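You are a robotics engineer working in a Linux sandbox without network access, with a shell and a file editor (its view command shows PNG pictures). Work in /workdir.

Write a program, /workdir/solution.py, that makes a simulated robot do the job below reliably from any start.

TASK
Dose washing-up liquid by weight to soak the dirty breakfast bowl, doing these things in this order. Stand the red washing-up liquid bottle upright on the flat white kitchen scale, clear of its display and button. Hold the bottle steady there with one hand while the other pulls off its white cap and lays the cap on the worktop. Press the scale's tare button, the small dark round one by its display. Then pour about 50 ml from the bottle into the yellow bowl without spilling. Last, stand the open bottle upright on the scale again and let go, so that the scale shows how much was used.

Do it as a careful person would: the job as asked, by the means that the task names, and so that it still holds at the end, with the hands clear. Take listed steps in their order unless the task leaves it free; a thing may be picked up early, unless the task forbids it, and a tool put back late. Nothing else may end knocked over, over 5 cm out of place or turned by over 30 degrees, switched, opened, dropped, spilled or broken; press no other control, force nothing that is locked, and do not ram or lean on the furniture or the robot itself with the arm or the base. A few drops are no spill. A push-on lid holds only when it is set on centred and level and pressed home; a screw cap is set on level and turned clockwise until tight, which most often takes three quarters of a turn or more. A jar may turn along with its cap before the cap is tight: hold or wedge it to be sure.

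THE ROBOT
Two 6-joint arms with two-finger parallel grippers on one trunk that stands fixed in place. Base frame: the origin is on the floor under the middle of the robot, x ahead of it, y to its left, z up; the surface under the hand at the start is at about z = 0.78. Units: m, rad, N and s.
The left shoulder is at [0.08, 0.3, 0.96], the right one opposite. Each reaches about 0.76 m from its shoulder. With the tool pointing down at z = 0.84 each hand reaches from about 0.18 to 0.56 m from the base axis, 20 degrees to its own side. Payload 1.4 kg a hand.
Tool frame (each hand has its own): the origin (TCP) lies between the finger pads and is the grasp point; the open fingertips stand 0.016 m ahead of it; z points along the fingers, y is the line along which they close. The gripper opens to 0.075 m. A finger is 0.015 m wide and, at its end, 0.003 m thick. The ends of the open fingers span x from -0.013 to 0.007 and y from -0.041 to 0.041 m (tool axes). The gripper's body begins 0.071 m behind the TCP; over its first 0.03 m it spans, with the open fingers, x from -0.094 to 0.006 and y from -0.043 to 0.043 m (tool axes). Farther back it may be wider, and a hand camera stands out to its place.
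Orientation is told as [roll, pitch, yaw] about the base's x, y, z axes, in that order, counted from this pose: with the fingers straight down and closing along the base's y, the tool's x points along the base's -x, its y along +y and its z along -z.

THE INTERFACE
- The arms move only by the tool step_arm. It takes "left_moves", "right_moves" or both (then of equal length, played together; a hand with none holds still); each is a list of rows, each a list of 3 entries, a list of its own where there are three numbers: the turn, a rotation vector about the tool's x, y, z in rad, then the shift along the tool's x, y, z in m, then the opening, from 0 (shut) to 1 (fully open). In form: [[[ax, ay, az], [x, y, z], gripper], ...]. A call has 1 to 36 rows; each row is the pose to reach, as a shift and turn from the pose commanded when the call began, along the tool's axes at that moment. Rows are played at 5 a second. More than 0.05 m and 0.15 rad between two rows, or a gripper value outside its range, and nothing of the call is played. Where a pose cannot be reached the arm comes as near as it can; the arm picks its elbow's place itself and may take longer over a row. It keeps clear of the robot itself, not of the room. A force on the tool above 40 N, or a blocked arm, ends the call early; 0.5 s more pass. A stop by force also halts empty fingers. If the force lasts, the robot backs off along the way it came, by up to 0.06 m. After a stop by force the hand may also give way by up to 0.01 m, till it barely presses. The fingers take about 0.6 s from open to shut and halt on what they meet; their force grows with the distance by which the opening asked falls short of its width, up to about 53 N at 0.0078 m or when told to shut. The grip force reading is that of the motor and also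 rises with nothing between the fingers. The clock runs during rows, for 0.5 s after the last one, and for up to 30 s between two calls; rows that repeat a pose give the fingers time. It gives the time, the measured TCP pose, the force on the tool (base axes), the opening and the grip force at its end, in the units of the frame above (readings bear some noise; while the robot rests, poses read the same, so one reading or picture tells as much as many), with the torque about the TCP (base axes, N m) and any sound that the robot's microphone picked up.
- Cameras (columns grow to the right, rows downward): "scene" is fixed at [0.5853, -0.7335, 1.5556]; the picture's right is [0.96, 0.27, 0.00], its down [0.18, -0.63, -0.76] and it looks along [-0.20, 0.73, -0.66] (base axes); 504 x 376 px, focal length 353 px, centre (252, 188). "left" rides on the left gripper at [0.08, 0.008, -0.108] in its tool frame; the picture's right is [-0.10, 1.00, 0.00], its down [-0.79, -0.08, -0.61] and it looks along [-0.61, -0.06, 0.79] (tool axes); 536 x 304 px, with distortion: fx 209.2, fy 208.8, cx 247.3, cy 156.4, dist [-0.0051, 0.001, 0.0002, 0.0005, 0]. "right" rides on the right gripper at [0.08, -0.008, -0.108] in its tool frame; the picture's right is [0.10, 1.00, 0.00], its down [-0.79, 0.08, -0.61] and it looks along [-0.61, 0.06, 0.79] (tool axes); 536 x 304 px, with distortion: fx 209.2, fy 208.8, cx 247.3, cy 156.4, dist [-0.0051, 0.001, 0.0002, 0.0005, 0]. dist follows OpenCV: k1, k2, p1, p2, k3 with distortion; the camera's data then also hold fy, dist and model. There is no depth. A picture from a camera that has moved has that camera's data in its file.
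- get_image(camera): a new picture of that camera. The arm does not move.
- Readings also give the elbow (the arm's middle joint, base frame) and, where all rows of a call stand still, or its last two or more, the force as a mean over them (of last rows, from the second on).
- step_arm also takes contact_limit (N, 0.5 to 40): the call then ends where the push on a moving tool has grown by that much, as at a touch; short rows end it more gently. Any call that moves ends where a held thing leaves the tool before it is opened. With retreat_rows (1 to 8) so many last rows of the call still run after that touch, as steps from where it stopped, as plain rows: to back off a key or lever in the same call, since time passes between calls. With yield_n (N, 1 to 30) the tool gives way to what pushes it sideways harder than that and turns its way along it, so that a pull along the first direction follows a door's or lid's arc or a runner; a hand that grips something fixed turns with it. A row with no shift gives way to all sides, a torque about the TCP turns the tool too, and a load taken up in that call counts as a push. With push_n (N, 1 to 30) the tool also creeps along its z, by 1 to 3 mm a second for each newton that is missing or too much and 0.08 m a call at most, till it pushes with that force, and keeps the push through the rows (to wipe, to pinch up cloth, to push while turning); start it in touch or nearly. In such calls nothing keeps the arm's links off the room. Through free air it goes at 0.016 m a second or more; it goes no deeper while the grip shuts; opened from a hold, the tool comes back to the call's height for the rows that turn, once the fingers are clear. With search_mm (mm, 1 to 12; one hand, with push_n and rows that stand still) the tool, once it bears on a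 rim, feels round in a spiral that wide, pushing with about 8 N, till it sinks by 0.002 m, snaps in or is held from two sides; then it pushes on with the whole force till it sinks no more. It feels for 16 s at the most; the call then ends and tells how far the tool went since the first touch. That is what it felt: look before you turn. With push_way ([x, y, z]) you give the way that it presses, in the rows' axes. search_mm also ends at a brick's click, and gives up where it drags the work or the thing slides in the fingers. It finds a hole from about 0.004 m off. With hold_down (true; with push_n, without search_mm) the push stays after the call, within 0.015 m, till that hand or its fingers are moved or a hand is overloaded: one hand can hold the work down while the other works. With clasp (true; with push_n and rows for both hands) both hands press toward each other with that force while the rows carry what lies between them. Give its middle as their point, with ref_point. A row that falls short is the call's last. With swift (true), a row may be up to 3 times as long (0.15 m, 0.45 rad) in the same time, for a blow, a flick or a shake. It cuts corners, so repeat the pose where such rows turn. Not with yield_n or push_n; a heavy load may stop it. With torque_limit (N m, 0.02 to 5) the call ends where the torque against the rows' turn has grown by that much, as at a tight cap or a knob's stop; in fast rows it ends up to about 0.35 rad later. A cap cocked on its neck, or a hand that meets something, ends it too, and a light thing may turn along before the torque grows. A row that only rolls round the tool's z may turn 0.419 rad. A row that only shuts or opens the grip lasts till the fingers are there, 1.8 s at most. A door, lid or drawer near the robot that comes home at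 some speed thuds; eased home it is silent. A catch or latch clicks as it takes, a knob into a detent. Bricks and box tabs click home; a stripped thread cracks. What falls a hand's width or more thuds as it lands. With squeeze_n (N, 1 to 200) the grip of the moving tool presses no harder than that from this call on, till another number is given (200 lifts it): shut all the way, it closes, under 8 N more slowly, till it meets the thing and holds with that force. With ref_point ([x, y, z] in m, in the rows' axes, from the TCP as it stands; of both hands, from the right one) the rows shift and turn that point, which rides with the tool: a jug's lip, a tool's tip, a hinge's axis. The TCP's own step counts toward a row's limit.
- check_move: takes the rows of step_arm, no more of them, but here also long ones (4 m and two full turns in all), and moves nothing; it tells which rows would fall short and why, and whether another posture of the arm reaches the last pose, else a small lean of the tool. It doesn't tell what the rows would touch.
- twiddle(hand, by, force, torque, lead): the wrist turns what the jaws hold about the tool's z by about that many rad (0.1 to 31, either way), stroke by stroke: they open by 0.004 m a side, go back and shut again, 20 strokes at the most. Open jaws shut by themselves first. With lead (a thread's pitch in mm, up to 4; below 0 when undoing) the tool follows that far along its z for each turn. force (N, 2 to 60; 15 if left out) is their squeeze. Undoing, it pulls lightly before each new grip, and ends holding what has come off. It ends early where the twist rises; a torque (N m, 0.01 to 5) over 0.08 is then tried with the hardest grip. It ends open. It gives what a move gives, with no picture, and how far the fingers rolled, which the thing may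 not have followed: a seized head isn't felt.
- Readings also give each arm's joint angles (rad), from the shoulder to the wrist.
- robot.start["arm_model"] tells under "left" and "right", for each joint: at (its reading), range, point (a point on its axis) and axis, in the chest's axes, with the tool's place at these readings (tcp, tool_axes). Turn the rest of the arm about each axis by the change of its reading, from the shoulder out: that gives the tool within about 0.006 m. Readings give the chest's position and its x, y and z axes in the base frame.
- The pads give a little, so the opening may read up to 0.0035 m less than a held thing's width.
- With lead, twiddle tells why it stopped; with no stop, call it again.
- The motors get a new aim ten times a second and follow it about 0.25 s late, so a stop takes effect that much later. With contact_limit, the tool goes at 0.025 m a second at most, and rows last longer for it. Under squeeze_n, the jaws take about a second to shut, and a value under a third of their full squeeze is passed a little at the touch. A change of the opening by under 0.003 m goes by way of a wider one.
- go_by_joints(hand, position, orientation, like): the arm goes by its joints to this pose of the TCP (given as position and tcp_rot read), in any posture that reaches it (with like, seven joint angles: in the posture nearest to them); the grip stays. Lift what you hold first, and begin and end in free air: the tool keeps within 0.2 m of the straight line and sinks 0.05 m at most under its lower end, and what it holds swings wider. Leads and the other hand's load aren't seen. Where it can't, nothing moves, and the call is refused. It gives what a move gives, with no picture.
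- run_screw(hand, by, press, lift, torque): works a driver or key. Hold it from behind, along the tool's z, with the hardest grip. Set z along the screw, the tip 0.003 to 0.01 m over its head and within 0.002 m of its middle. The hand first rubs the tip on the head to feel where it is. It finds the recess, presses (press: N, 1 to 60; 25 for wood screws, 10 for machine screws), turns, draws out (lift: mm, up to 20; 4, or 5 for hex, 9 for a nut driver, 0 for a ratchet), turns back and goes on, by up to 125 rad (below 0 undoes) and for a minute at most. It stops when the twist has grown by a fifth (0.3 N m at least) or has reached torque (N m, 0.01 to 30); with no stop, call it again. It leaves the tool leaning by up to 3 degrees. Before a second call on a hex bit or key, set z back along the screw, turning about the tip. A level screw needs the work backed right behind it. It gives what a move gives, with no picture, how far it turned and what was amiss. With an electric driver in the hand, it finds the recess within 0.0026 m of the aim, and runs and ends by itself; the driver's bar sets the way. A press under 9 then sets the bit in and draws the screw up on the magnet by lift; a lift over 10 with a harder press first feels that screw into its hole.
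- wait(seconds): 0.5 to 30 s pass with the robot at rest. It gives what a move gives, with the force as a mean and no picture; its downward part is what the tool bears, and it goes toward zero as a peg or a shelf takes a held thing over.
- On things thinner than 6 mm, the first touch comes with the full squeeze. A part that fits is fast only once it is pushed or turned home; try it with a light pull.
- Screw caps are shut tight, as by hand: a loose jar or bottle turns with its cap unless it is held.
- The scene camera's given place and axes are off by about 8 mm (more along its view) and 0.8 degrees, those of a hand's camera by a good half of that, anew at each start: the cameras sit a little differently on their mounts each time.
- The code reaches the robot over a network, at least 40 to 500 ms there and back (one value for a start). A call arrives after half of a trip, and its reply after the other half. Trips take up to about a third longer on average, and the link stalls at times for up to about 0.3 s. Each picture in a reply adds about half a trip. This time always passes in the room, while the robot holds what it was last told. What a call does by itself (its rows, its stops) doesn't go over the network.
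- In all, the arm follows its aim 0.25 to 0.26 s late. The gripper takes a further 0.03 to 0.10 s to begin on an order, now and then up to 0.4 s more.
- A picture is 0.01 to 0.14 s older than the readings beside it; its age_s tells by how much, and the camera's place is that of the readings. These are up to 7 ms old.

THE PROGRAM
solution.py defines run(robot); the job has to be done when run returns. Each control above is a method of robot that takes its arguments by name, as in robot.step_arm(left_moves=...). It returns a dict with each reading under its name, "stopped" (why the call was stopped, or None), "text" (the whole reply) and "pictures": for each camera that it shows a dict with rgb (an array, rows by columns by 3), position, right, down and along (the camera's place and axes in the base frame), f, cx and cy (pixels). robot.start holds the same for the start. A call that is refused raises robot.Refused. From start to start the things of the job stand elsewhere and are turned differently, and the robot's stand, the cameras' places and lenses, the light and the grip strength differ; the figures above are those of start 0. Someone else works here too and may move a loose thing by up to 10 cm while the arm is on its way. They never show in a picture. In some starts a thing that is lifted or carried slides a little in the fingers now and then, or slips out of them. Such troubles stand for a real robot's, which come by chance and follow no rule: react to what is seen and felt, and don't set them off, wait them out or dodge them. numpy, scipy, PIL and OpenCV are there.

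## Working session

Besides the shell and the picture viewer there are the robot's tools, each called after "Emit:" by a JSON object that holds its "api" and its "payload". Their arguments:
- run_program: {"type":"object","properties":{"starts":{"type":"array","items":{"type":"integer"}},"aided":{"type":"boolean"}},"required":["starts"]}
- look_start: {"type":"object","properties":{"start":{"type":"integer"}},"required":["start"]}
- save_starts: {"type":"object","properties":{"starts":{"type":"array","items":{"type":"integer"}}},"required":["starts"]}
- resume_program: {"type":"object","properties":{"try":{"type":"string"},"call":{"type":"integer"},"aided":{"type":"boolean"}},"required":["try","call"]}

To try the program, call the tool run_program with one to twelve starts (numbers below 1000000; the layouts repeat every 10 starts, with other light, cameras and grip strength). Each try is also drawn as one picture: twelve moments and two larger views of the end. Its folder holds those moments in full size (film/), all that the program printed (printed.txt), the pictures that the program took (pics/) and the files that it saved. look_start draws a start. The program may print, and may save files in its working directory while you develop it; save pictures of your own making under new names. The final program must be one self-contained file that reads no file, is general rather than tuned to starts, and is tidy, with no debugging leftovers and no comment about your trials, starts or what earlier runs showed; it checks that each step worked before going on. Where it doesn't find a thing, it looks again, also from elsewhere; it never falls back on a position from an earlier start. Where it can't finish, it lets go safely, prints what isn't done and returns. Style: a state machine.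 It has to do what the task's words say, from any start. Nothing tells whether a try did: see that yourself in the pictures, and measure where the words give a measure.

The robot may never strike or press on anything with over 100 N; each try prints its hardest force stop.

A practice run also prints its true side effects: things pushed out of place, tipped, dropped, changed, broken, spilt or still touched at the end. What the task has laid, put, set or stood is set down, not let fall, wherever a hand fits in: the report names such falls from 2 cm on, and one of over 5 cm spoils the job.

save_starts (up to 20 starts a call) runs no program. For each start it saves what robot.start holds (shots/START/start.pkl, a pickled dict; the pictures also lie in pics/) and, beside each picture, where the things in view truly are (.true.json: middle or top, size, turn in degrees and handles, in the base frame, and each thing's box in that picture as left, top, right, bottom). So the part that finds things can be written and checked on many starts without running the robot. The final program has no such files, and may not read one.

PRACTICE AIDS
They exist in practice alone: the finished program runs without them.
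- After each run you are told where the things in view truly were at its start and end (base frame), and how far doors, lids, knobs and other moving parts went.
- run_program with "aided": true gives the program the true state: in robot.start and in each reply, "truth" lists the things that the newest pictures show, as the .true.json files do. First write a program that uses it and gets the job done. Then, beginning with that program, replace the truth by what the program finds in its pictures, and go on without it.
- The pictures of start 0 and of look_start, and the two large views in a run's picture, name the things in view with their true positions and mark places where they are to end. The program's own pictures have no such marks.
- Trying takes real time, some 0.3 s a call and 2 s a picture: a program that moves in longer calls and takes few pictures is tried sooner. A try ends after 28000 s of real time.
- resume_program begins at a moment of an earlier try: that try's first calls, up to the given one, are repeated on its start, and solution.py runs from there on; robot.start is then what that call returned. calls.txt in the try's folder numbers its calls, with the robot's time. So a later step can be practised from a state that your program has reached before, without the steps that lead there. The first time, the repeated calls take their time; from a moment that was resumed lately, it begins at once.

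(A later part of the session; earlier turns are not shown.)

View /workdir/dev/a.png

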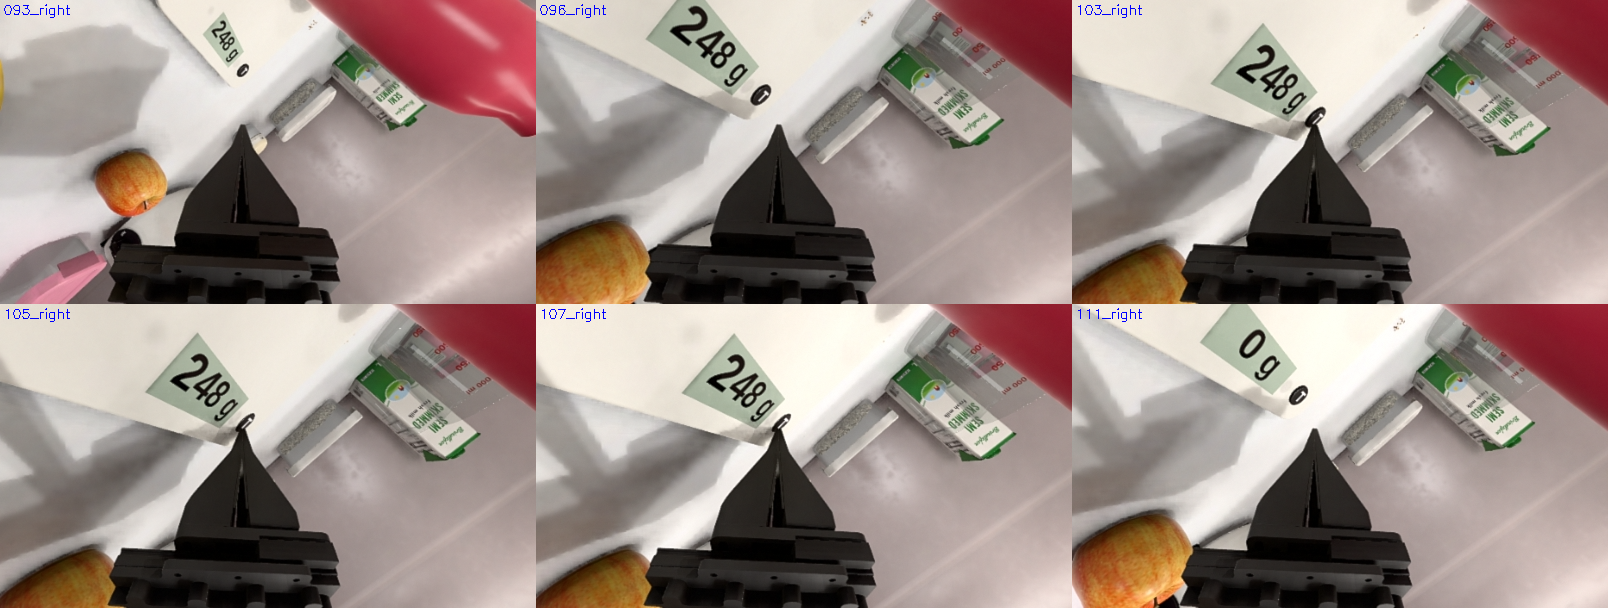

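View /workdir/dev/b.png

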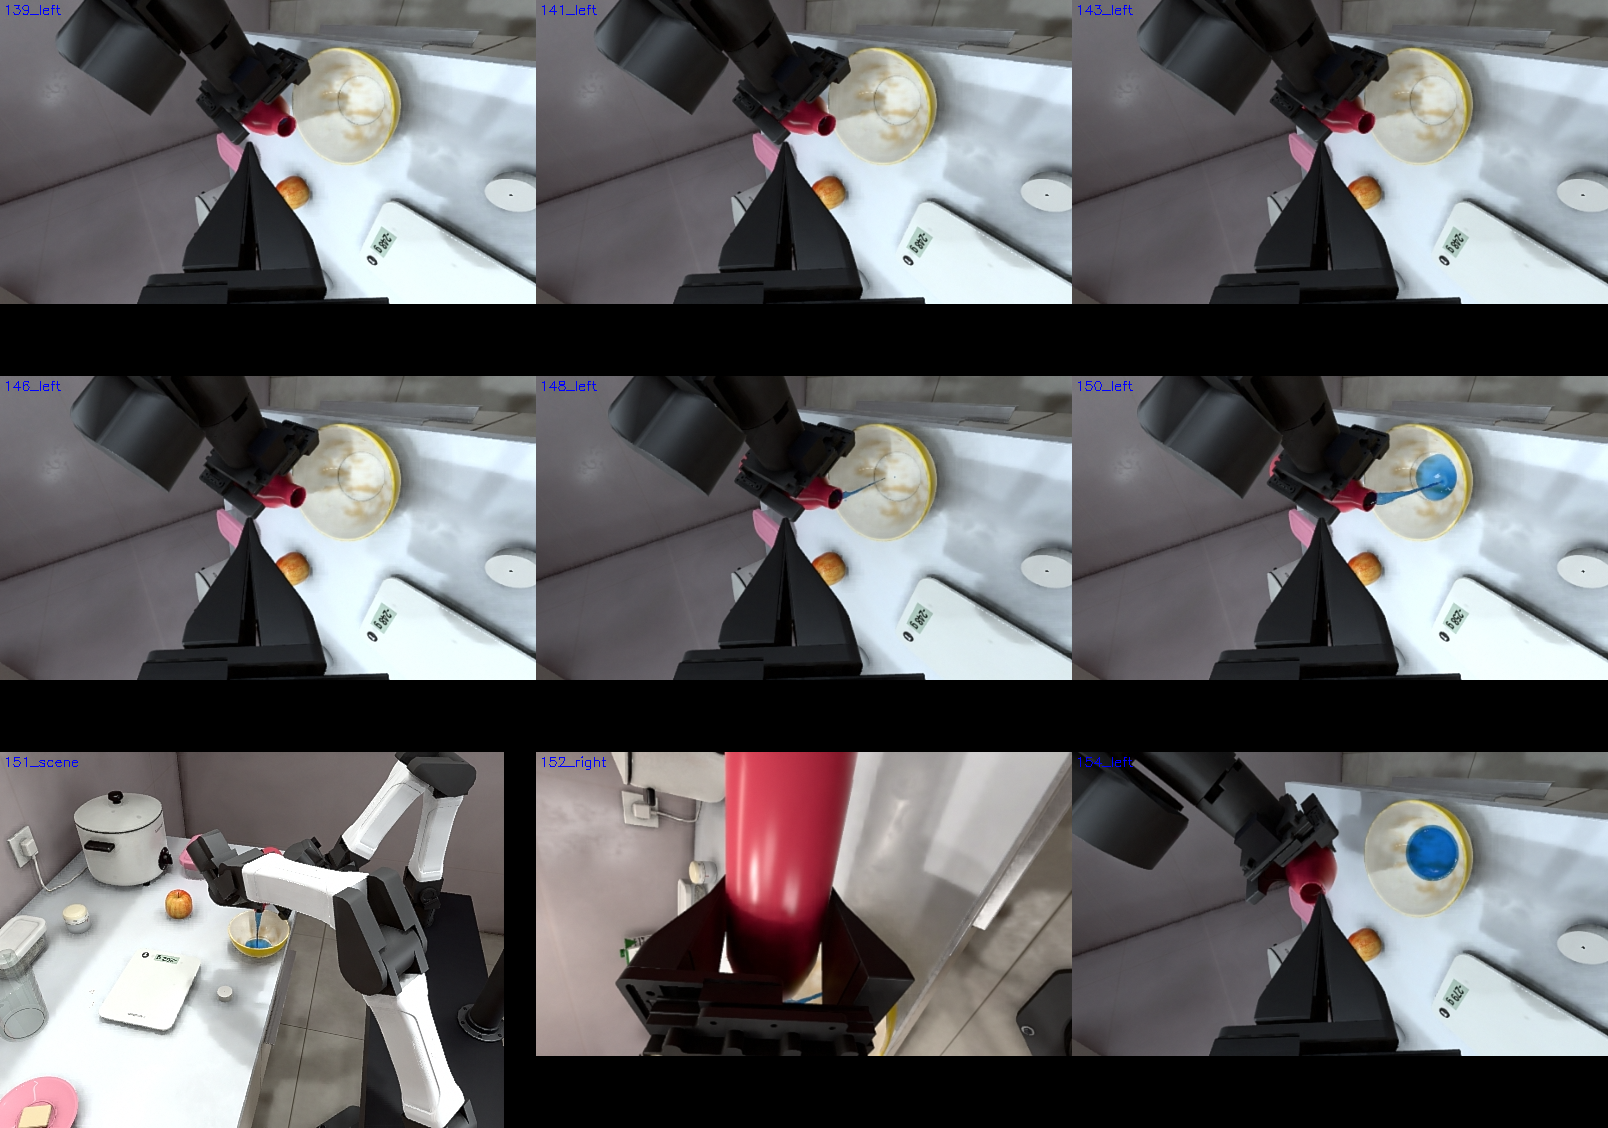

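```bash
cd /workdir && ls -la . dev runs && wc -l dev/*.py
```

```text
.:
total 60
drwxr-xr-x  8 agent agent  4096 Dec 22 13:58 .
drwxr-xr-x 22 root  root   4096 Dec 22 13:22 ..
drwxr-xr-x  2 agent agent  4096 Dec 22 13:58 __pycache__
drwxr-xr-x  2 agent agent  4096 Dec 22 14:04 dev
drwxr-xr-x  2 agent agent  4096 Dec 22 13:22 pics
drwxr-xr-x  8 agent agent  4096 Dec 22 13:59 runs
drwxr-xr-x 22 agent agent  4096 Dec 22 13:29 shots
-rw-r--r--  1 agent agent 21391 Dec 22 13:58 solution.py
drwxr-xr-x  3 agent agent  4096 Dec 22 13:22 start0

dev:
total 9216
drwxr-xr-x 2 agent agent    4096 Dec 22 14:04 .
drwxr-xr-x 8 agent agent    4096 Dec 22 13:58 ..
-rw-r--r-- 1 agent agent 1277659 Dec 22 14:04 a.png
-rw-r--r-- 1 agent agent    1499 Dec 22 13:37 am.py
-rw-r--r-- 1 agent agent 1976758 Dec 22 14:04 b.png
-rw-r--r-- 1 agent agent    3121 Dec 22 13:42 bot2.py
-rw-r--r-- 1 agent agent    3477 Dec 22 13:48 bot3.py
-rw-r--r-- 1 agent agent    1039 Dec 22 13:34 cam.py
-rw-r--r-- 1 agent agent    1294 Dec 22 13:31 e1.py
-rw-r--r-- 1 agent agent    1775 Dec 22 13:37 e2.py
-rw-r--r-- 1 agent agent    1111 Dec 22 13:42 e3.py
-rw-r--r-- 1 agent agent    3168 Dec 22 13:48 e4.py
-rw-r--r-- 1 agent agent    2156 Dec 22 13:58 e5.py
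-rw-r--r-- 1 agent agent    1864 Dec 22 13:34 kin.py
-rw-r--r-- 1 agent agent    5562 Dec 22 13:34 lib0.py
-rw-r--r-- 1 agent agent     144 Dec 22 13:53 mk.sh
-rw-r--r-- 1 agent agent     663 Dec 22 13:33 mont.py
-rw-r--r-- 1 agent agent 1846521 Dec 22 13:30 ov0.png
-rw-r--r-- 1 agent agent 1787771 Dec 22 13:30 ov12.png
-rw-r--r-- 1 agent agent  607521 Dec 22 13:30 ov18.png
-rw-r--r-- 1 agent agent     528 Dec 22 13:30 ov2.py
-rw-r--r-- 1 agent agent 1820419 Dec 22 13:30 ov6.png
-rw-r--r-- 1 agent agent     859 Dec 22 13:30 overview.py
-rw-r--r-- 1 agent agent    1056 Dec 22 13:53 plan.py
-rw-r--r-- 1 agent agent     906 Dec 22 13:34 t1.py
-rw-r--r-- 1 agent agent    1049 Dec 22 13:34 t2.py
-rw-r--r-- 1 agent agent    1375 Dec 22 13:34 t3.py
-rw-r--r-- 1 agent agent    3396 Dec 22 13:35 t4.py
-rw-r--r-- 1 agent agent    2323 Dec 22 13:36 t5.py
-rw-r--r-- 1 agent agent    2195 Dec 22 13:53 t6.py
-rw-r--r-- 1 agent agent    4520 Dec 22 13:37 vis.py

runs:
total 32
drwxr-xr-x 8 agent agent 4096 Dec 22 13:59 .
drwxr-xr-x 8 agent agent 4096 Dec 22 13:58 ..
drwxr-xr-x 4 agent agent 4096 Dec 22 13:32 002_start4
drwxr-xr-x 4 agent agent 4096 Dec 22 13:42 003_start4
drwxr-xr-x 4 agent agent 4096 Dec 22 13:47 004_start4
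drwxr-xr-x 4 agent agent 4096 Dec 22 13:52 005_start14
drwxr-xr-x 4 agent agent 4096 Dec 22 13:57 006_start14
drwxr-xr-x 4 agent agent 4096 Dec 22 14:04 007_start14
    1 dev/am.py
   53 dev/bot2.py
   54 dev/bot3.py
   17 dev/cam.py
   20 dev/e1.py
   28 dev/e2.py
   18 dev/e3.py
   42 dev/e4.py
   30 dev/e5.py
   34 dev/kin.py
  105 dev/lib0.py
   10 dev/mont.py
   10 dev/ov2.py
   16 dev/overview.py
   11 dev/plan.py
   17 dev/t1.py
   20 dev/t2.py
   25 dev/t3.py
   56 dev/t4.py
   36 dev/t5.py
   25 dev/t6.py
   66 dev/vis.py
  694 total
```

```bash
cd /workdir && cat dev/mk.sh dev/lib0.py dev/vis.py dev/am.py | head -600
```

```text
cd /workdir; cat dev/lib0.py dev/vis.py dev/am.py dev/bot2.py dev/bot3.py dev/plan.py $1 > solution.py; python3 -m py_compile solution.py; date
import time, pickle
import numpy as np, cv2
from scipy.spatial.transform import Rotation as Rot
R0=np.diag([-1.,1.,-1.])
def rv(v): return Rot.from_rotvec(v).as_matrix()
def logr(R): return Rot.from_matrix(R).as_rotvec()
def rpy2R(a): return Rot.from_euler('xyz',a).as_matrix()@R0
def aim(yaw,dip,roll=0.):
    """tool z heading yaw, dip below horizontal, roll about tool z"""
    return rv([0,0,yaw])@rv([0,dip-np.pi/2,0])@R0@rv([0,0,roll])
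class Kin:
    """yaw, shoulder, elbow, wrist pitch, wrist bend, roll"""
    def __init__(s,m,chest):
        k=[0,1,3,4,5,6]
        at=np.array(m['at'])[k]; rng=np.array(m['range'])[k]; pt=np.array(m['point'])[k]+chest; ax=np.array(m['axis'])[k]
        tcp=np.array(m['tcp'])+chest; R=np.array(m['tool_axes']).T
        W=pt[5]+ax[5]*np.dot(pt[4]-pt[5],ax[5])
        s.root=np.array([pt[0][0],pt[0][1],pt[1][2]]); s.l0=np.linalg.norm(pt[1]-s.root)
        s.l1=np.linalg.norm(pt[2]-pt[1]); s.l2=np.linalg.norm(pt[3]-pt[2]); s.l3=np.linalg.norm(W-pt[3])
        s.W=R.T@(W-tcp)
        s.off=np.zeros(6); s.lo=rng[:,0].copy(); s.hi=rng[:,1].copy()
        q=s.ik(tcp,R); s.off[1:4]=at[1:4]-q[1:4]
        s.lo[4]-=np.pi/2; s.hi[4]-=np.pi/2; s.lo[0],s.hi[0]=-2.5,2.5
    def ik(s,p,R):
        w=p+R@s.W-s.root; yaw=np.arctan2(w[1],w[0]); Z=rv([0,0,yaw]); Rl=Z.T@R; z=Rl[:,2]
        th=np.arctan2(z[0],z[2])
        if th<-1.0: th+=2*np.pi
        bend=np.arcsin(np.clip(z[1],-1,1))
        Q=(rv([0,th,0])@rv([-bend,0,0])).T@Rl; roll=np.arctan2(Q[1,0],Q[0,0])
        a=np.hypot(w[0],w[1])-s.l0-s.l3*np.sin(th); b=w[2]-s.l3*np.cos(th)
        c=(a*a+b*b-s.l1**2-s.l2**2)/(2*s.l1*s.l2)
        if abs(c)>1: return None
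        e=np.arccos(c); sh=np.arctan2(a,b)-np.arctan2(s.l2*np.sin(e),s.l1+s.l2*np.cos(e))
        return np.array([yaw,sh,e,th-sh-e,bend,roll])+s.off
    def chain(s,q):
        yaw,sh,e,wp,bend,roll=q-s.off; Z=rv([0,0,yaw]); d=lambda a: Z@[np.sin(a),0,np.cos(a)]
        S=s.root+s.l0*Z[:,0]; E=S+s.l1*d(sh); J=E+s.l2*d(sh+e); W=J+s.l3*d(sh+e+wp)
        R=Z@rv([0,sh+e+wp,0])@rv([-bend,0,0])@rv([0,0,roll])
        return [S,E,J,W],W-R@s.W,R
    def fk(s,q): return s.chain(q)[1:]
    def margin(s,p,R):
        q=s.ik(np.array(p,float),R)
        if q is None: return -9
        return min((q-s.lo).min(),(s.hi-q).min(),q[2]-s.off[2]-0.2)
class Bot:
    def __init__(s,robot):
        s.r=robot; s.last=dict(robot.start); s.log=[]; s.n=0
        s.truth={}
        s.note('start',robot.start)
    def note(s,tag,rep):
        s.last.update({k:v for k,v in rep.items() if k not in('pictures',)})
        tr=rep.get('truth')
        if tr:
            for o in (tr['things'] if isinstance(tr,dict) and 'things' in tr else tr):
                if isinstance(o,dict): s.truth[o['name']]=o
        d=dict(rep); d['tag']=tag; d['state']={k:v for k,v in s.last.items() if k.startswith(('left_','right_'))}
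        s.log.append(d); return rep
    def save(s): pickle.dump(s.log,open('log.pkl','wb'))
    def pose(s,h): return np.array(s.last[h+'_position']),rpy2R(s.last[h+'_tcp_rot'])
    def q(s,h): return np.array(s.last[h+'_joint angles'])[[0,1,3,4,5,6]]
    def img(s,c,tag=''):
        return s.note('img '+c+' '+tag,s.r.get_image(camera=c))['pictures'][c]
    def rows(s,h,way,g,v=0.03,w=0.12):
        p0,Ra=s.pose(h); rows=[]; pp,RR=p0,Ra
        for p,R in way:
            p=np.array(p,float); d=logr(RR.T@R)
            n=int(max(1,np.ceil(np.linalg.norm(p-pp)/v),np.ceil(np.linalg.norm(d)/w)))
            for i in range(1,n+1):
                rows.append([logr(Ra.T@RR@rv(d*i/n)).tolist(),(Ra.T@(pp+(p-pp)*i/n-p0)).tolist(),g])
            pp,RR=p,R
        return rows
    def go(s,h,p,R,g,v=0.03,w=0.12,hold=0,**kw):
        rows=s.rows(h,[(p,R)],g,v,w); rows+=rows[-1:]*hold
        if len(rows)>36:
            s.note('go',s.r.step_arm(**{h+'_moves':rows[:30]},**kw)); return s.go(h,p,R,g,v,w,hold,**kw)
        rep=s.note('go',s.r.step_arm(**{h+'_moves':rows},**kw))
        s.show(h,p,R,rep); return rep
    def show(s,h,p,R,rep):
        pm,Rm=s.pose(h)
        print(f"t={rep['time_s']:.1f} {h} p",pm.round(4),'err mm',((pm-p)*1e3).round(1),'deg',np.degrees(logr(Rm@R.T)).round(1),'F',rep[h+'_contact_force'],'gap',rep[h+'_finger_gap'],rep[h+'_finger_force'],rep['stopped'] or '')
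    def grip(s,h,g,n=1,**kw):
        p,R=s.pose(h)
        rep=s.note('grip',s.r.step_arm(**{h+'_moves':[[[0,0,0],[0,0,0],g]]*n},**kw)); s.show(h,p,R,rep); return rep
D=np.radians
def run(robot):
    b=Bot(robot)
    try: main(b,robot)
    finally: b.save()
class View:
    def __init__(s,pic):
        s.rgb=np.asarray(pic['rgb']); s.p=np.array(pic['position'],float)
        s.R=Rot.from_matrix(np.array([pic['right'],pic['down'],pic['along']],float).T).as_matrix()
        s.K=np.array([[pic['f'],0,pic['cx']],[0,pic.get('fy',pic['f']),pic['cy']],[0,0,1.]])
        s.K[:2,2]-=0.5
        s.dist=np.array(pic['dist'],float) if 'dist' in pic else np.zeros(5)
    def project(s,P):
        c=(np.asarray(P,float)-s.p)@s.R; z=np.maximum(c[...,2],1e-3); x,y=c[...,0]/z,c[...,1]/z
        k1,k2,p1,p2,_=s.dist; r=np.minimum(x*x+y*y,3); g=1+k1*r+k2*r*r
        return np.stack([(x*g+2*p1*x*y+p2*(r+2*x*x))*s.K[0,0]+s.K[0,2],(y*g+p1*(r+2*y*y)+2*p2*x*y)*s.K[1,1]+s.K[1,2]],-1)
    def rays(s,uv):
        uv=np.asarray(uv,float); n=cv2.undistortPoints(uv.reshape(-1,1,2),s.K,s.dist).reshape(-1,2)
        d=np.c_[n,np.ones(len(n))]@s.R.T
        return (d/np.linalg.norm(d,axis=1)[:,None]).reshape(uv.shape[:-1]+(3,))
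    def on_level(s,uv,z):
        d=s.rays(uv); return s.p+d*((z-s.p[2])/d[...,2:])
import copy
from scipy.optimize import least_squares
UP=np.array([0,0,1.])
def unit(v): v=np.asarray(v,float); return v/np.maximum(np.linalg.norm(v,axis=-1,keepdims=True),1e-12)
def sample(img,uv):
    uv=np.asarray(uv,np.float32); f=uv.reshape(-1,2); n=len(f); w=1024
    m=np.zeros((-(-n//w)*w,2),np.float32); m[:n]=np.clip(f,-5,5000)
    o=cv2.remap(img,m.reshape(-1,w,2),None,cv2.INTER_LINEAR,borderMode=cv2.BORDER_REPLICATE)
    return o.reshape((-1,)+img.shape[2:])[:n].reshape(uv.shape[:-1]+img.shape[2:])
def inside(v,uv,m=2):
    H,W=v.rgb.shape[:2]; return (uv[...,0]>m)&(uv[...,0]<W-1-m)&(uv[...,1]>m)&(uv[...,1]<H-1-m)
def find_edges(img,uv,n,reach,sign=0):
    o=np.arange(-reach-1,reach+1.01,0.25); pr=sample(img,uv[:,None]+o[None,:,None]*n[:,None])
    d=pr[:,8:]-pr[:,:-8]; d=sign*d if sign else np.sqrt((d*d).reshape(d.shape[:2]+(-1,)).mean(2)); o=o[4:-4]
    k=(d*(1-0.3*(o/reach)**2)).argmax(1); st=d[np.arange(len(d)),k]*((k>0)&(k<len(o)-1))
    return uv+o[k][:,None]*n,st
FINGER=[((6,41.6,11),(6,45.5,-11.2)),((6,45.5,-11.2),(6,62.3,-51)),((6,62.7,-55),(6,62.5,-63)),((-27,37.5,-15),(-12,37.5,4.5))]
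def moved(v,x):
    w=copy.copy(v); w.p=v.p+x[:3]; w.R=rv(x[3:])@v.R; return w
def fit_mount(v,p,R):
    v=copy.copy(v); v.p=R.T@(v.p-p); v.R=R.T@v.R
    P=[];N=[]
    for s in(1,-1):
        for a,b in np.array(FINGER)*[1e-3,s*1e-3,1e-3]:
            t=unit(v.project(b)-v.project(a))
            for f in (0.15,0.38,0.62,0.85): P.append(a+f*(b-a)); N.append(s*np.array([t[1],-t[0]]))
        for _ in range(3): P.append([0.006,s*0.0393,0.016]); N.append([0,-1.])
    P=np.array(P);N=np.array(N); g=v.rgb.astype(np.float32).mean(2); gl=np.clip(g,30,130)
    G=np.stack(np.meshgrid(np.arange(-12,13,1.5),np.arange(-12,13,1.5),np.arange(-18,19,2)),-1).reshape(-1,3)*1e-3@v.R.T
    U=v.project(P[None]-G[:,None]); sc=(sample(gl,U+3*N)-sample(gl,U-3*N)).mean(1); x=np.r_[G[sc.argmax()],0,0,0]
    for w in(5,3):
        E,st=find_edges(g,moved(v,x).project(P),N,w,1); ok=st>15
        r=least_squares(lambda x: np.r_[((moved(v,x).project(P)-E)*N).sum(1)[ok]/0.5,x[:3]/0.008,x[3:]/0.003],x,loss='soft_l1',x_scale=0.003); x=r.x
    return x,(np.abs(r.fun[:-6])<2).sum()/len(P)
def hand_mask(v,p,R,gap):
    m=np.zeros(v.rgb.shape[:2],np.uint8)
    F=np.array([(6,0,16),(6,3.5,16),(-9,0,12),(6,8,-11),(6,26,-52),(6,26,-65),(-45,0,-40),(-45,26,-65),(6,0,-65),(-45,0,-65)])*1e-3+[0,gap/2,0]
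    body=np.array([(x,y,z) for x in(.006,-.06) for y in(-.043,.043) for z in(-.062,-.085)])
    for Q in(F,F*[1,-1,1],body):
        cv2.fillConvexPoly(m,cv2.convexHull(v.project(p+Q@R.T).round().astype(np.int32)),1)
    return cv2.dilate(m,np.ones((7,7),np.uint8)).astype(np.float32)
PROFILE=np.array([(0.004,0.0325),(0.146,0.0325),(0.171,0.027),(0.189,0.014),(0.21,0.014)])
def bottle_outline(v,foot,axis,H,side,prof=None):
    prof=PROFILE if prof is None else prof
    r=np.interp(H,*prof.T); s=(np.interp(H+1e-4,*prof.T)-r)/1e-4
    C=foot+H[:,None]*axis; d=v.p-C; da=d@axis; dp=d-da[:,None]*axis; u=unit(dp)
    c=np.clip((r+s*da)/np.linalg.norm(dp,axis=1),-.95,.95)
    e=c[:,None]*u+(side*np.sqrt(1-c*c))[:,None]*np.cross(axis,u)
    return C+r[:,None]*e,e-s[:,None]*axis
def redness(rgb):
    f=rgb.astype(np.float32); return (f[...,0]-np.maximum(f[...,1],2*f[...,1]-f[...,2]))/(f[...,0]+30)
HS=np.r_[np.arange(0.008,0.145,0.005),np.arange(0.149,0.17,0.003),np.arange(0.173,0.188,0.002)]
def fit_bottle(v,foot,axis=UP,tilt_sd=0.06,reaches=(10,5),dbg=None):
    H=np.tile(HS,2); side=np.repeat([1,-1],len(HS)); red=redness(v.rgb); rgb=v.rgb.astype(np.float32)
    e1=unit(np.cross(axis,v.p-foot)); e2=np.cross(axis,e1); mid=foot+0.12*axis
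    def pose(x): a=unit(axis+x[3]*e1+x[4]*e2); return mid+x[:3]-0.12*a,a
    x=np.zeros(5); plain=(H<0.035)|(H>0.138)
    for reach,fine in [(r,False) for r in reaches]+[(3,True),(2,True)]:
        P,N=bottle_outline(v,*pose(x),H,side); uv=v.project(P); n=unit(v.project(P+1e-4*N)-uv)
        seen=inside(v,uv,3)&(sample(v.mask,uv)<0.5)
        if fine: E,st=find_edges(rgb,uv,n,reach); ok=seen&(st>8)&(plain|(st>14))
        else: E,st=find_edges(np.clip(red,0,0.5),uv,n,reach,-1); ok=seen&plain&(st>0.04)
        r=least_squares(lambda x: np.r_[((v.project(bottle_outline(v,*pose(x),H,side)[0])-E)*n).sum(1)[ok]/(0.4 if fine else 1),x[:3]/0.05,x[3:]/tilt_sd],x,loss='cauchy' if fine else 'soft_l1',x_scale=0.003); x=r.x
    good=(np.abs(r.fun[:-5])<2.5).sum()
    if dbg is not None: dbg.update(E=E,n=n,ok=ok,H=H,side=side,uv=uv)
    return *pose(x),good,seen.sum()
ARM_MODEL={'left': {'at': [-0.00855, 0.13806, 0.0, 2.0649, 0.9355, 1.57062, -0.00454], 'range': [[-2.58309, 3.01942], [-1.53589, 2.05949], [0.0, 0.0], [0.03491, 3.05433], [-1.53589, 1.53589], [0.03491, 3.10669], [-2.05949, 2.05949]], 'point': [[0.06, 0.3, -0.0409], [0.08, 0.3001, 0.0], [0.08, 0.3001, 0.0], [0.1163, 0.3005, 0.2615], [0.3494, 0.3024, 0.1651], [0.3892, 0.3028, 0.0912], [0.3498, 0.3025, 0.0558]], 'axis': [[0.0, 0.0, -1.0], [-0.0085, 1.0, 0.0], [0.0, 0.0, 0.0], [-0.0085, 1.0, 0.0], [-0.0085, 1.0, 0.0], [1.0, 0.0085, 0.0031], [-0.0031, 0.0002, 1.0]], 'slides': [False, False, False, False, False, False, False], 'tcp': [0.3062, 0.3023, -0.0753], 'tool_axes': [[-1.0, -0.004, -0.0031], [-0.004, 1.0, -0.0002], [0.0031, -0.0002, -1.0]]}, 'right': {'at': [-0.00506, 0.4667, 0.0, 1.63049, 1.04458, 1.57725, -0.00454], 'range': [[-2.58309, 3.01942], [-1.53589, 2.05949], [0.0, 0.0], [0.03491, 3.05433], [-1.53589, 1.53589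], [0.03491, 3.10669], [-2.05949, 2.05949]], 'point': [[0.06, -0.3, -0.0409], [0.08, -0.3001, 0.0], [0.08, -0.3001, 0.0], [0.1988, -0.3007, 0.2358], [0.4408, -0.3019, 0.1646], [0.4802, -0.3021, 0.0906], [0.4407, -0.3021, 0.0553]], 'axis': [[0.0, 0.0, 1.0], [0.005, 1.0, 0.0], [0.0, 0.0, 0.0], [0.005, 1.0, 0.0], [0.005, 1.0, 0.0], [-1.0, 0.005, 0.0001], [-0.0001, -0.0065, -1.0]], 'slides': [False, False, False, False, False, False, False], 'tcp': [0.3967, -0.303, -0.0757], 'tool_axes': [[-1.0, 0.0004, 0.0001], [0.0004, 1.0, -0.0065], [-0.0001, -0.0065, -1.0]]}}
```

```bash
cd /workdir && cat dev/bot2.py dev/bot3.py dev/plan.py
```

```text
np.set_printoptions(precision=4,suppress=True,linewidth=200)
def hdg(a): return np.array([np.cos(a),np.sin(a),0])
def align(a,b): c=np.cross(a,b); return rv(unit(c)*np.arctan2(np.linalg.norm(c),np.dot(a,b)))
class Bot(Bot):
    def __init__(s,robot):
        super().__init__(robot)
        print('start keys',[k for k in robot.start if 'left' not in k and 'right' not in k])
        am=robot.start.get('arm_model') or ARM_MODEL
        s.K={h:Kin(am[h],np.array([0,0,0.96])) for h in('left','right')}; s.mount={h:np.zeros(6) for h in s.K}
    def T(s,name,key='centre'): return np.array(s.truth[name][key])
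    def tb(s):
        o=s.truth['washing-up liquid bottle']; c=s.truth.get('washing-up liquid cap',{}); print('   truth bottle',o['centre'],o['yaw'],o['tilt'],o['foot_top_z'],'cap',c.get('centre'),c.get('tilt'),{k:v for k,v in o.items() if k not in('name','centre','size','yaw','tilt','foot_top_z')})
    def look(s,h,tag='',cal=False):
        v=View(s.img(h,tag))
        if h=='scene': v.mask=np.zeros(v.rgb.shape[:2],np.float32); return v
        p,R=s.pose(h)
        if cal: s.mount[h],q=fit_mount(v,p,R); print('mount',h,s.mount[h].tolist(),q)
        x=s.mount[h]; v=moved(v,np.r_[R@x[:3],R@x[3:]]); v.mask=hand_mask(v,p,R,s.last[h+'_finger_gap']); return v
    def jgo(s,h,p,R,g,v=0.04,w=0.13,**kw):
        K=s.K[h]; p=np.array(p,float); m=K.margin(p,R)
        if m<0.02: print('LOW MARGIN',h,p,m)
        while True:
            p0,Ra=s.pose(h); q0=K.ik(p0,Ra); q1=K.ik(p,R); n=1
            while True:
                way=[K.fk(q0+(q1-q0)*i/n) for i in range(n+1)]
                if all(np.linalg.norm(b[0]-a[0])<v and np.linalg.norm(logr(a[1].T@b[1]))<w for a,b in zip(way,way[1:])): break
                n+=1
            rep=s.note('jgo',s.r.step_arm(**{h+'_moves':s.rows(h,way[1:37],g,1,1)},**kw))
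            if n<=36: break
        s.show(h,p,R,rep); return rep
    def show(s,h,p,R,rep):
        super().show(h,p,R,rep)
        for k,v in rep.items():
            if k in('sound','sounds') or (' ' in k and not any(w in k for w in('joint angles','chest','allow','mean force'))): print('    !!',k,v)
    def settle(s,h,p,R,g,tol=0.002,n=3,**kw):
        for i in range(n):
            s.go(h,p,R,g,**kw); pm,Rm=s.pose(h)
            if np.linalg.norm(pm-p)<tol: break
    def bearing(s,h,P): d=np.array(P)-s.K[h].root; return np.arctan2(d[1],d[0])
    def servo(s,h,foot,yaw,dip,hh,backs,g=1,rise=0.25):
        axis=UP
        for i,back in enumerate(backs):
            A=align(UP,axis); R=A@aim(yaw,dip); p=foot+hh*axis-back*A@hdg(yaw)+UP*max(0,back-0.04)*rise
            s.settle(h,p,R,g,tol=0.004 if back>0.05 else 0.0015,v=0.02)
            foot,axis,good,seen=fit_bottle(s.look(h,'servo'),foot,axis,reaches=(25,10,5) if i==0 else (8,4))
            pm,Rm=s.pose(h); print('   fit',foot,np.degrees(axis[:2]),good,seen,'in tool',Rm.T@(foot+hh*axis-pm)); s.tb()
        return foot,axis
KP=np.array([80,80,80,30,10,10.])
def jac(K,q):
    p,R=K.fk(q); J=[]
    for i in range(6):
        p2,R2=K.fk(q+1e-5*np.eye(6)[i]); J.append(np.r_[p2-p,logr(R2@R.T)]/1e-5)
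    return np.array(J).T
KP=np.array([80,80,80,10,10,10.])
class Bot(Bot):
    def __init__(s,robot):
        super().__init__(robot); s.cmd={h:s.pose(h) for h in s.K}; s.g={h:1 for h in s.K}; s.ncall=0
    def note(s,tag,rep):
        s.ncall=getattr(s,'ncall',0)+1; rep=super().note(tag,rep)
        if hasattr(s,'cmd'): s.log[-1].update(cmd=dict(s.cmd),g=dict(s.g),mount=dict(s.mount),n=s.ncall,known=dict(s.truth))
        return rep
    def restore(s,run,n):
        d=[d for d in pickle.load(open(f'/workdir/runs/{run}/log.pkl','rb')) if d.get('n')==n][0]
        s.cmd,s.g,s.mount,s.ncall=d['cmd'],d['g'],d['mount'],n; s.truth={**d['known'],**s.truth}; s.last={**d['state'],**s.last}
    def play(s,ways,**kw):
        mv={}
        for h,way in ways.items():
            p0,Ra=s.cmd[h]; mv[h+'_moves']=[[logr(Ra.T@R).tolist(),(Ra.T@(p-p0)).tolist(),s.g[h]] for p,R in way]; s.cmd[h]=way[-1]
        rep=s.r.step_arm(**mv,**kw); s.last.update({k:v for k,v in rep.items() if k.startswith(('left_','right_'))})
        if rep['stopped']:
            for h in ways: s.cmd[h]=s.pose(h)
        s.note('play',rep)
        for l in rep['text'].split('\n'):
            if not l.startswith(('left_','right_','chest','time')) and 'allow' not in l: print('    !!',l)
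        return rep
    def show(s,h,p=None,R=None,rep=None):
        pm,Rm=s.pose(h); q=s.K[h].ik(pm,Rm); qc=s.K[h].ik(*s.cmd[h]); f=lambda a,n=1:' '.join(f'{x:.{n}f}' for x in a)
        print(f"#{s.ncall} t={s.last['time_s']:.1f} {h[0]} [{f(pm,4)}]",'' if p is None else f"err [{f((pm-p)*1e3)}] {np.degrees(np.linalg.norm(logr(Rm@R.T))):.1f}d",'off [',f((qc-q)*1e3,0) if q is not None and qc is not None else None,'] F [',f(s.last[h+'_contact_force']),'] gap',s.last[h+'_finger_gap'])
    def lerp(s,a,b,v,w):
        d=logr(a[1].T@b[1]); n=int(max(1,np.ceil(np.linalg.norm(b[0]-a[0])/v),np.ceil(np.linalg.norm(d)/w)))
        return [(a[0]+(b[0]-a[0])*i/n,a[1]@rv(d*i/n)) for i in range(1,n+1)]
    def run(s,h,way,**kw):
        for i in range(0,len(way),36): rep=s.play({h:way[i:i+36]},**kw)
        return rep
    def go(s,h,p,R,g=None,v=0.03,w=0.12,**kw):
        if g is not None: s.g[h]=g
        pm,Rm=s.pose(h); pc,Rc=s.cmd[h]; p=np.array(p,float)
        rep=s.run(h,s.lerp(s.cmd[h],(pc+p-pm,Rc@Rm.T@R),v,w),**kw); s.show(h,p,R); return rep
    def jway(s,h,q1,v=0.04,w=0.13):
        K=s.K[h]; q0=K.ik(*s.cmd[h]); n=1
        while True:
            way=[K.fk(q0+(q1-q0)*i/n) for i in range(n+1)]
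            if all(np.linalg.norm(b[0]-a[0])<v and np.linalg.norm(logr(a[1].T@b[1]))<w for a,b in zip(way,way[1:])): return way[1:]
            n+=1
    def jgo(s,h,p,R,g=None,v=0.04,w=0.13,F=0,**kw):
        if g is not None: s.g[h]=g
        K=s.K[h]; p=np.array(p,float); m=K.margin(p,R)
        if m<0.02: print('LOW MARGIN',h,p,m)
        q=K.ik(p,R); rep=s.run(h,s.jway(h,q+jac(K,q)[2]*F/KP,v,w),**kw); s.show(h,p,R); return rep
    def grip(s,h,g,n=1,**kw):
        p,R=s.pose(h); s.g[h]=g; rep=s.play({h:[s.cmd[h]]*n},**kw); s.show(h,p,R); return rep
    def shift(s,h,d,v=0.03,**kw):
        p,R=s.pose(h); rep=s.run(h,s.lerp(s.cmd[h],(s.cmd[h][0]+d,s.cmd[h][1]),v,1),**kw); s.show(h,p+d,R); return rep
    def wait(s,h,t):
        r=s.note('wait',s.r.wait(seconds=t)); s.show(h); print('    mean',r.get(h+'_mean force'))
    def tb(s):
        o=s.truth['washing-up liquid bottle']; c=s.truth.get('washing-up liquid cap',{}); print('   T',o['centre'],o['tilt'],o['foot_top_z'][0],'cap',c.get('centre'),c.get('tilt'))
HAND=np.array([(0,.04,.012,.006),(0,-.04,.012,.006),(-.01,.05,-.05,.018),(-.01,-.05,-.05,.018),(-.085,.055,-.068,.012),(-.085,-.055,-.068,.012),(-.05,.05,-.072,.015),(-.05,-.05,-.072,.015),(-.01,0,-.08,.018),(-.075,0,-.09,.022),(-.044,0,-.11,.035),(-.044,0,-.16,.04),(.08,0,-.11,.02),(.03,0,-.125,.012)])
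def arm_spheres(K,q):
    (S,E,J,W),p,R=K.chain(q); n=hdg(q[0]+np.pi/2); m=np.cross(unit(W-J),n)
    P=[np.r_[a+(b-a)*t,0.042] for a,b in((S,E),(E,J)) for t in(.25,.5,.75,1)]+[np.r_[W+0.07*m,0.04]]
    return np.vstack([np.c_[p+HAND[:,:3]@R.T,HAND[:,3]],P])
def gapof(A,B): return (np.linalg.norm(A[:,None,:3]-B[None,:,:3],axis=2)-A[:,None,3]-B[None,:,3]).min()
def bottle_spheres(foot,axis): return np.array([np.r_[foot+h*axis,r] for h,r in((.02,.037),(.06,.034),(.1,.034),(.145,.034),(.195,.017))])
def pour_pose(lip,psi,spin,th,dip,hh):
    """spin 0: gripper level, coming from the left of heading; 90: from above"""
    Rb=rv([0,0,psi])@rv([0,th,0]); R=Rb@aim(spin-np.pi/2,dip)
    return lip-Rb@[0.012,0,0.21-hh],R,lip-Rb@[0.012,0,0.21],Rb[:,2]
```

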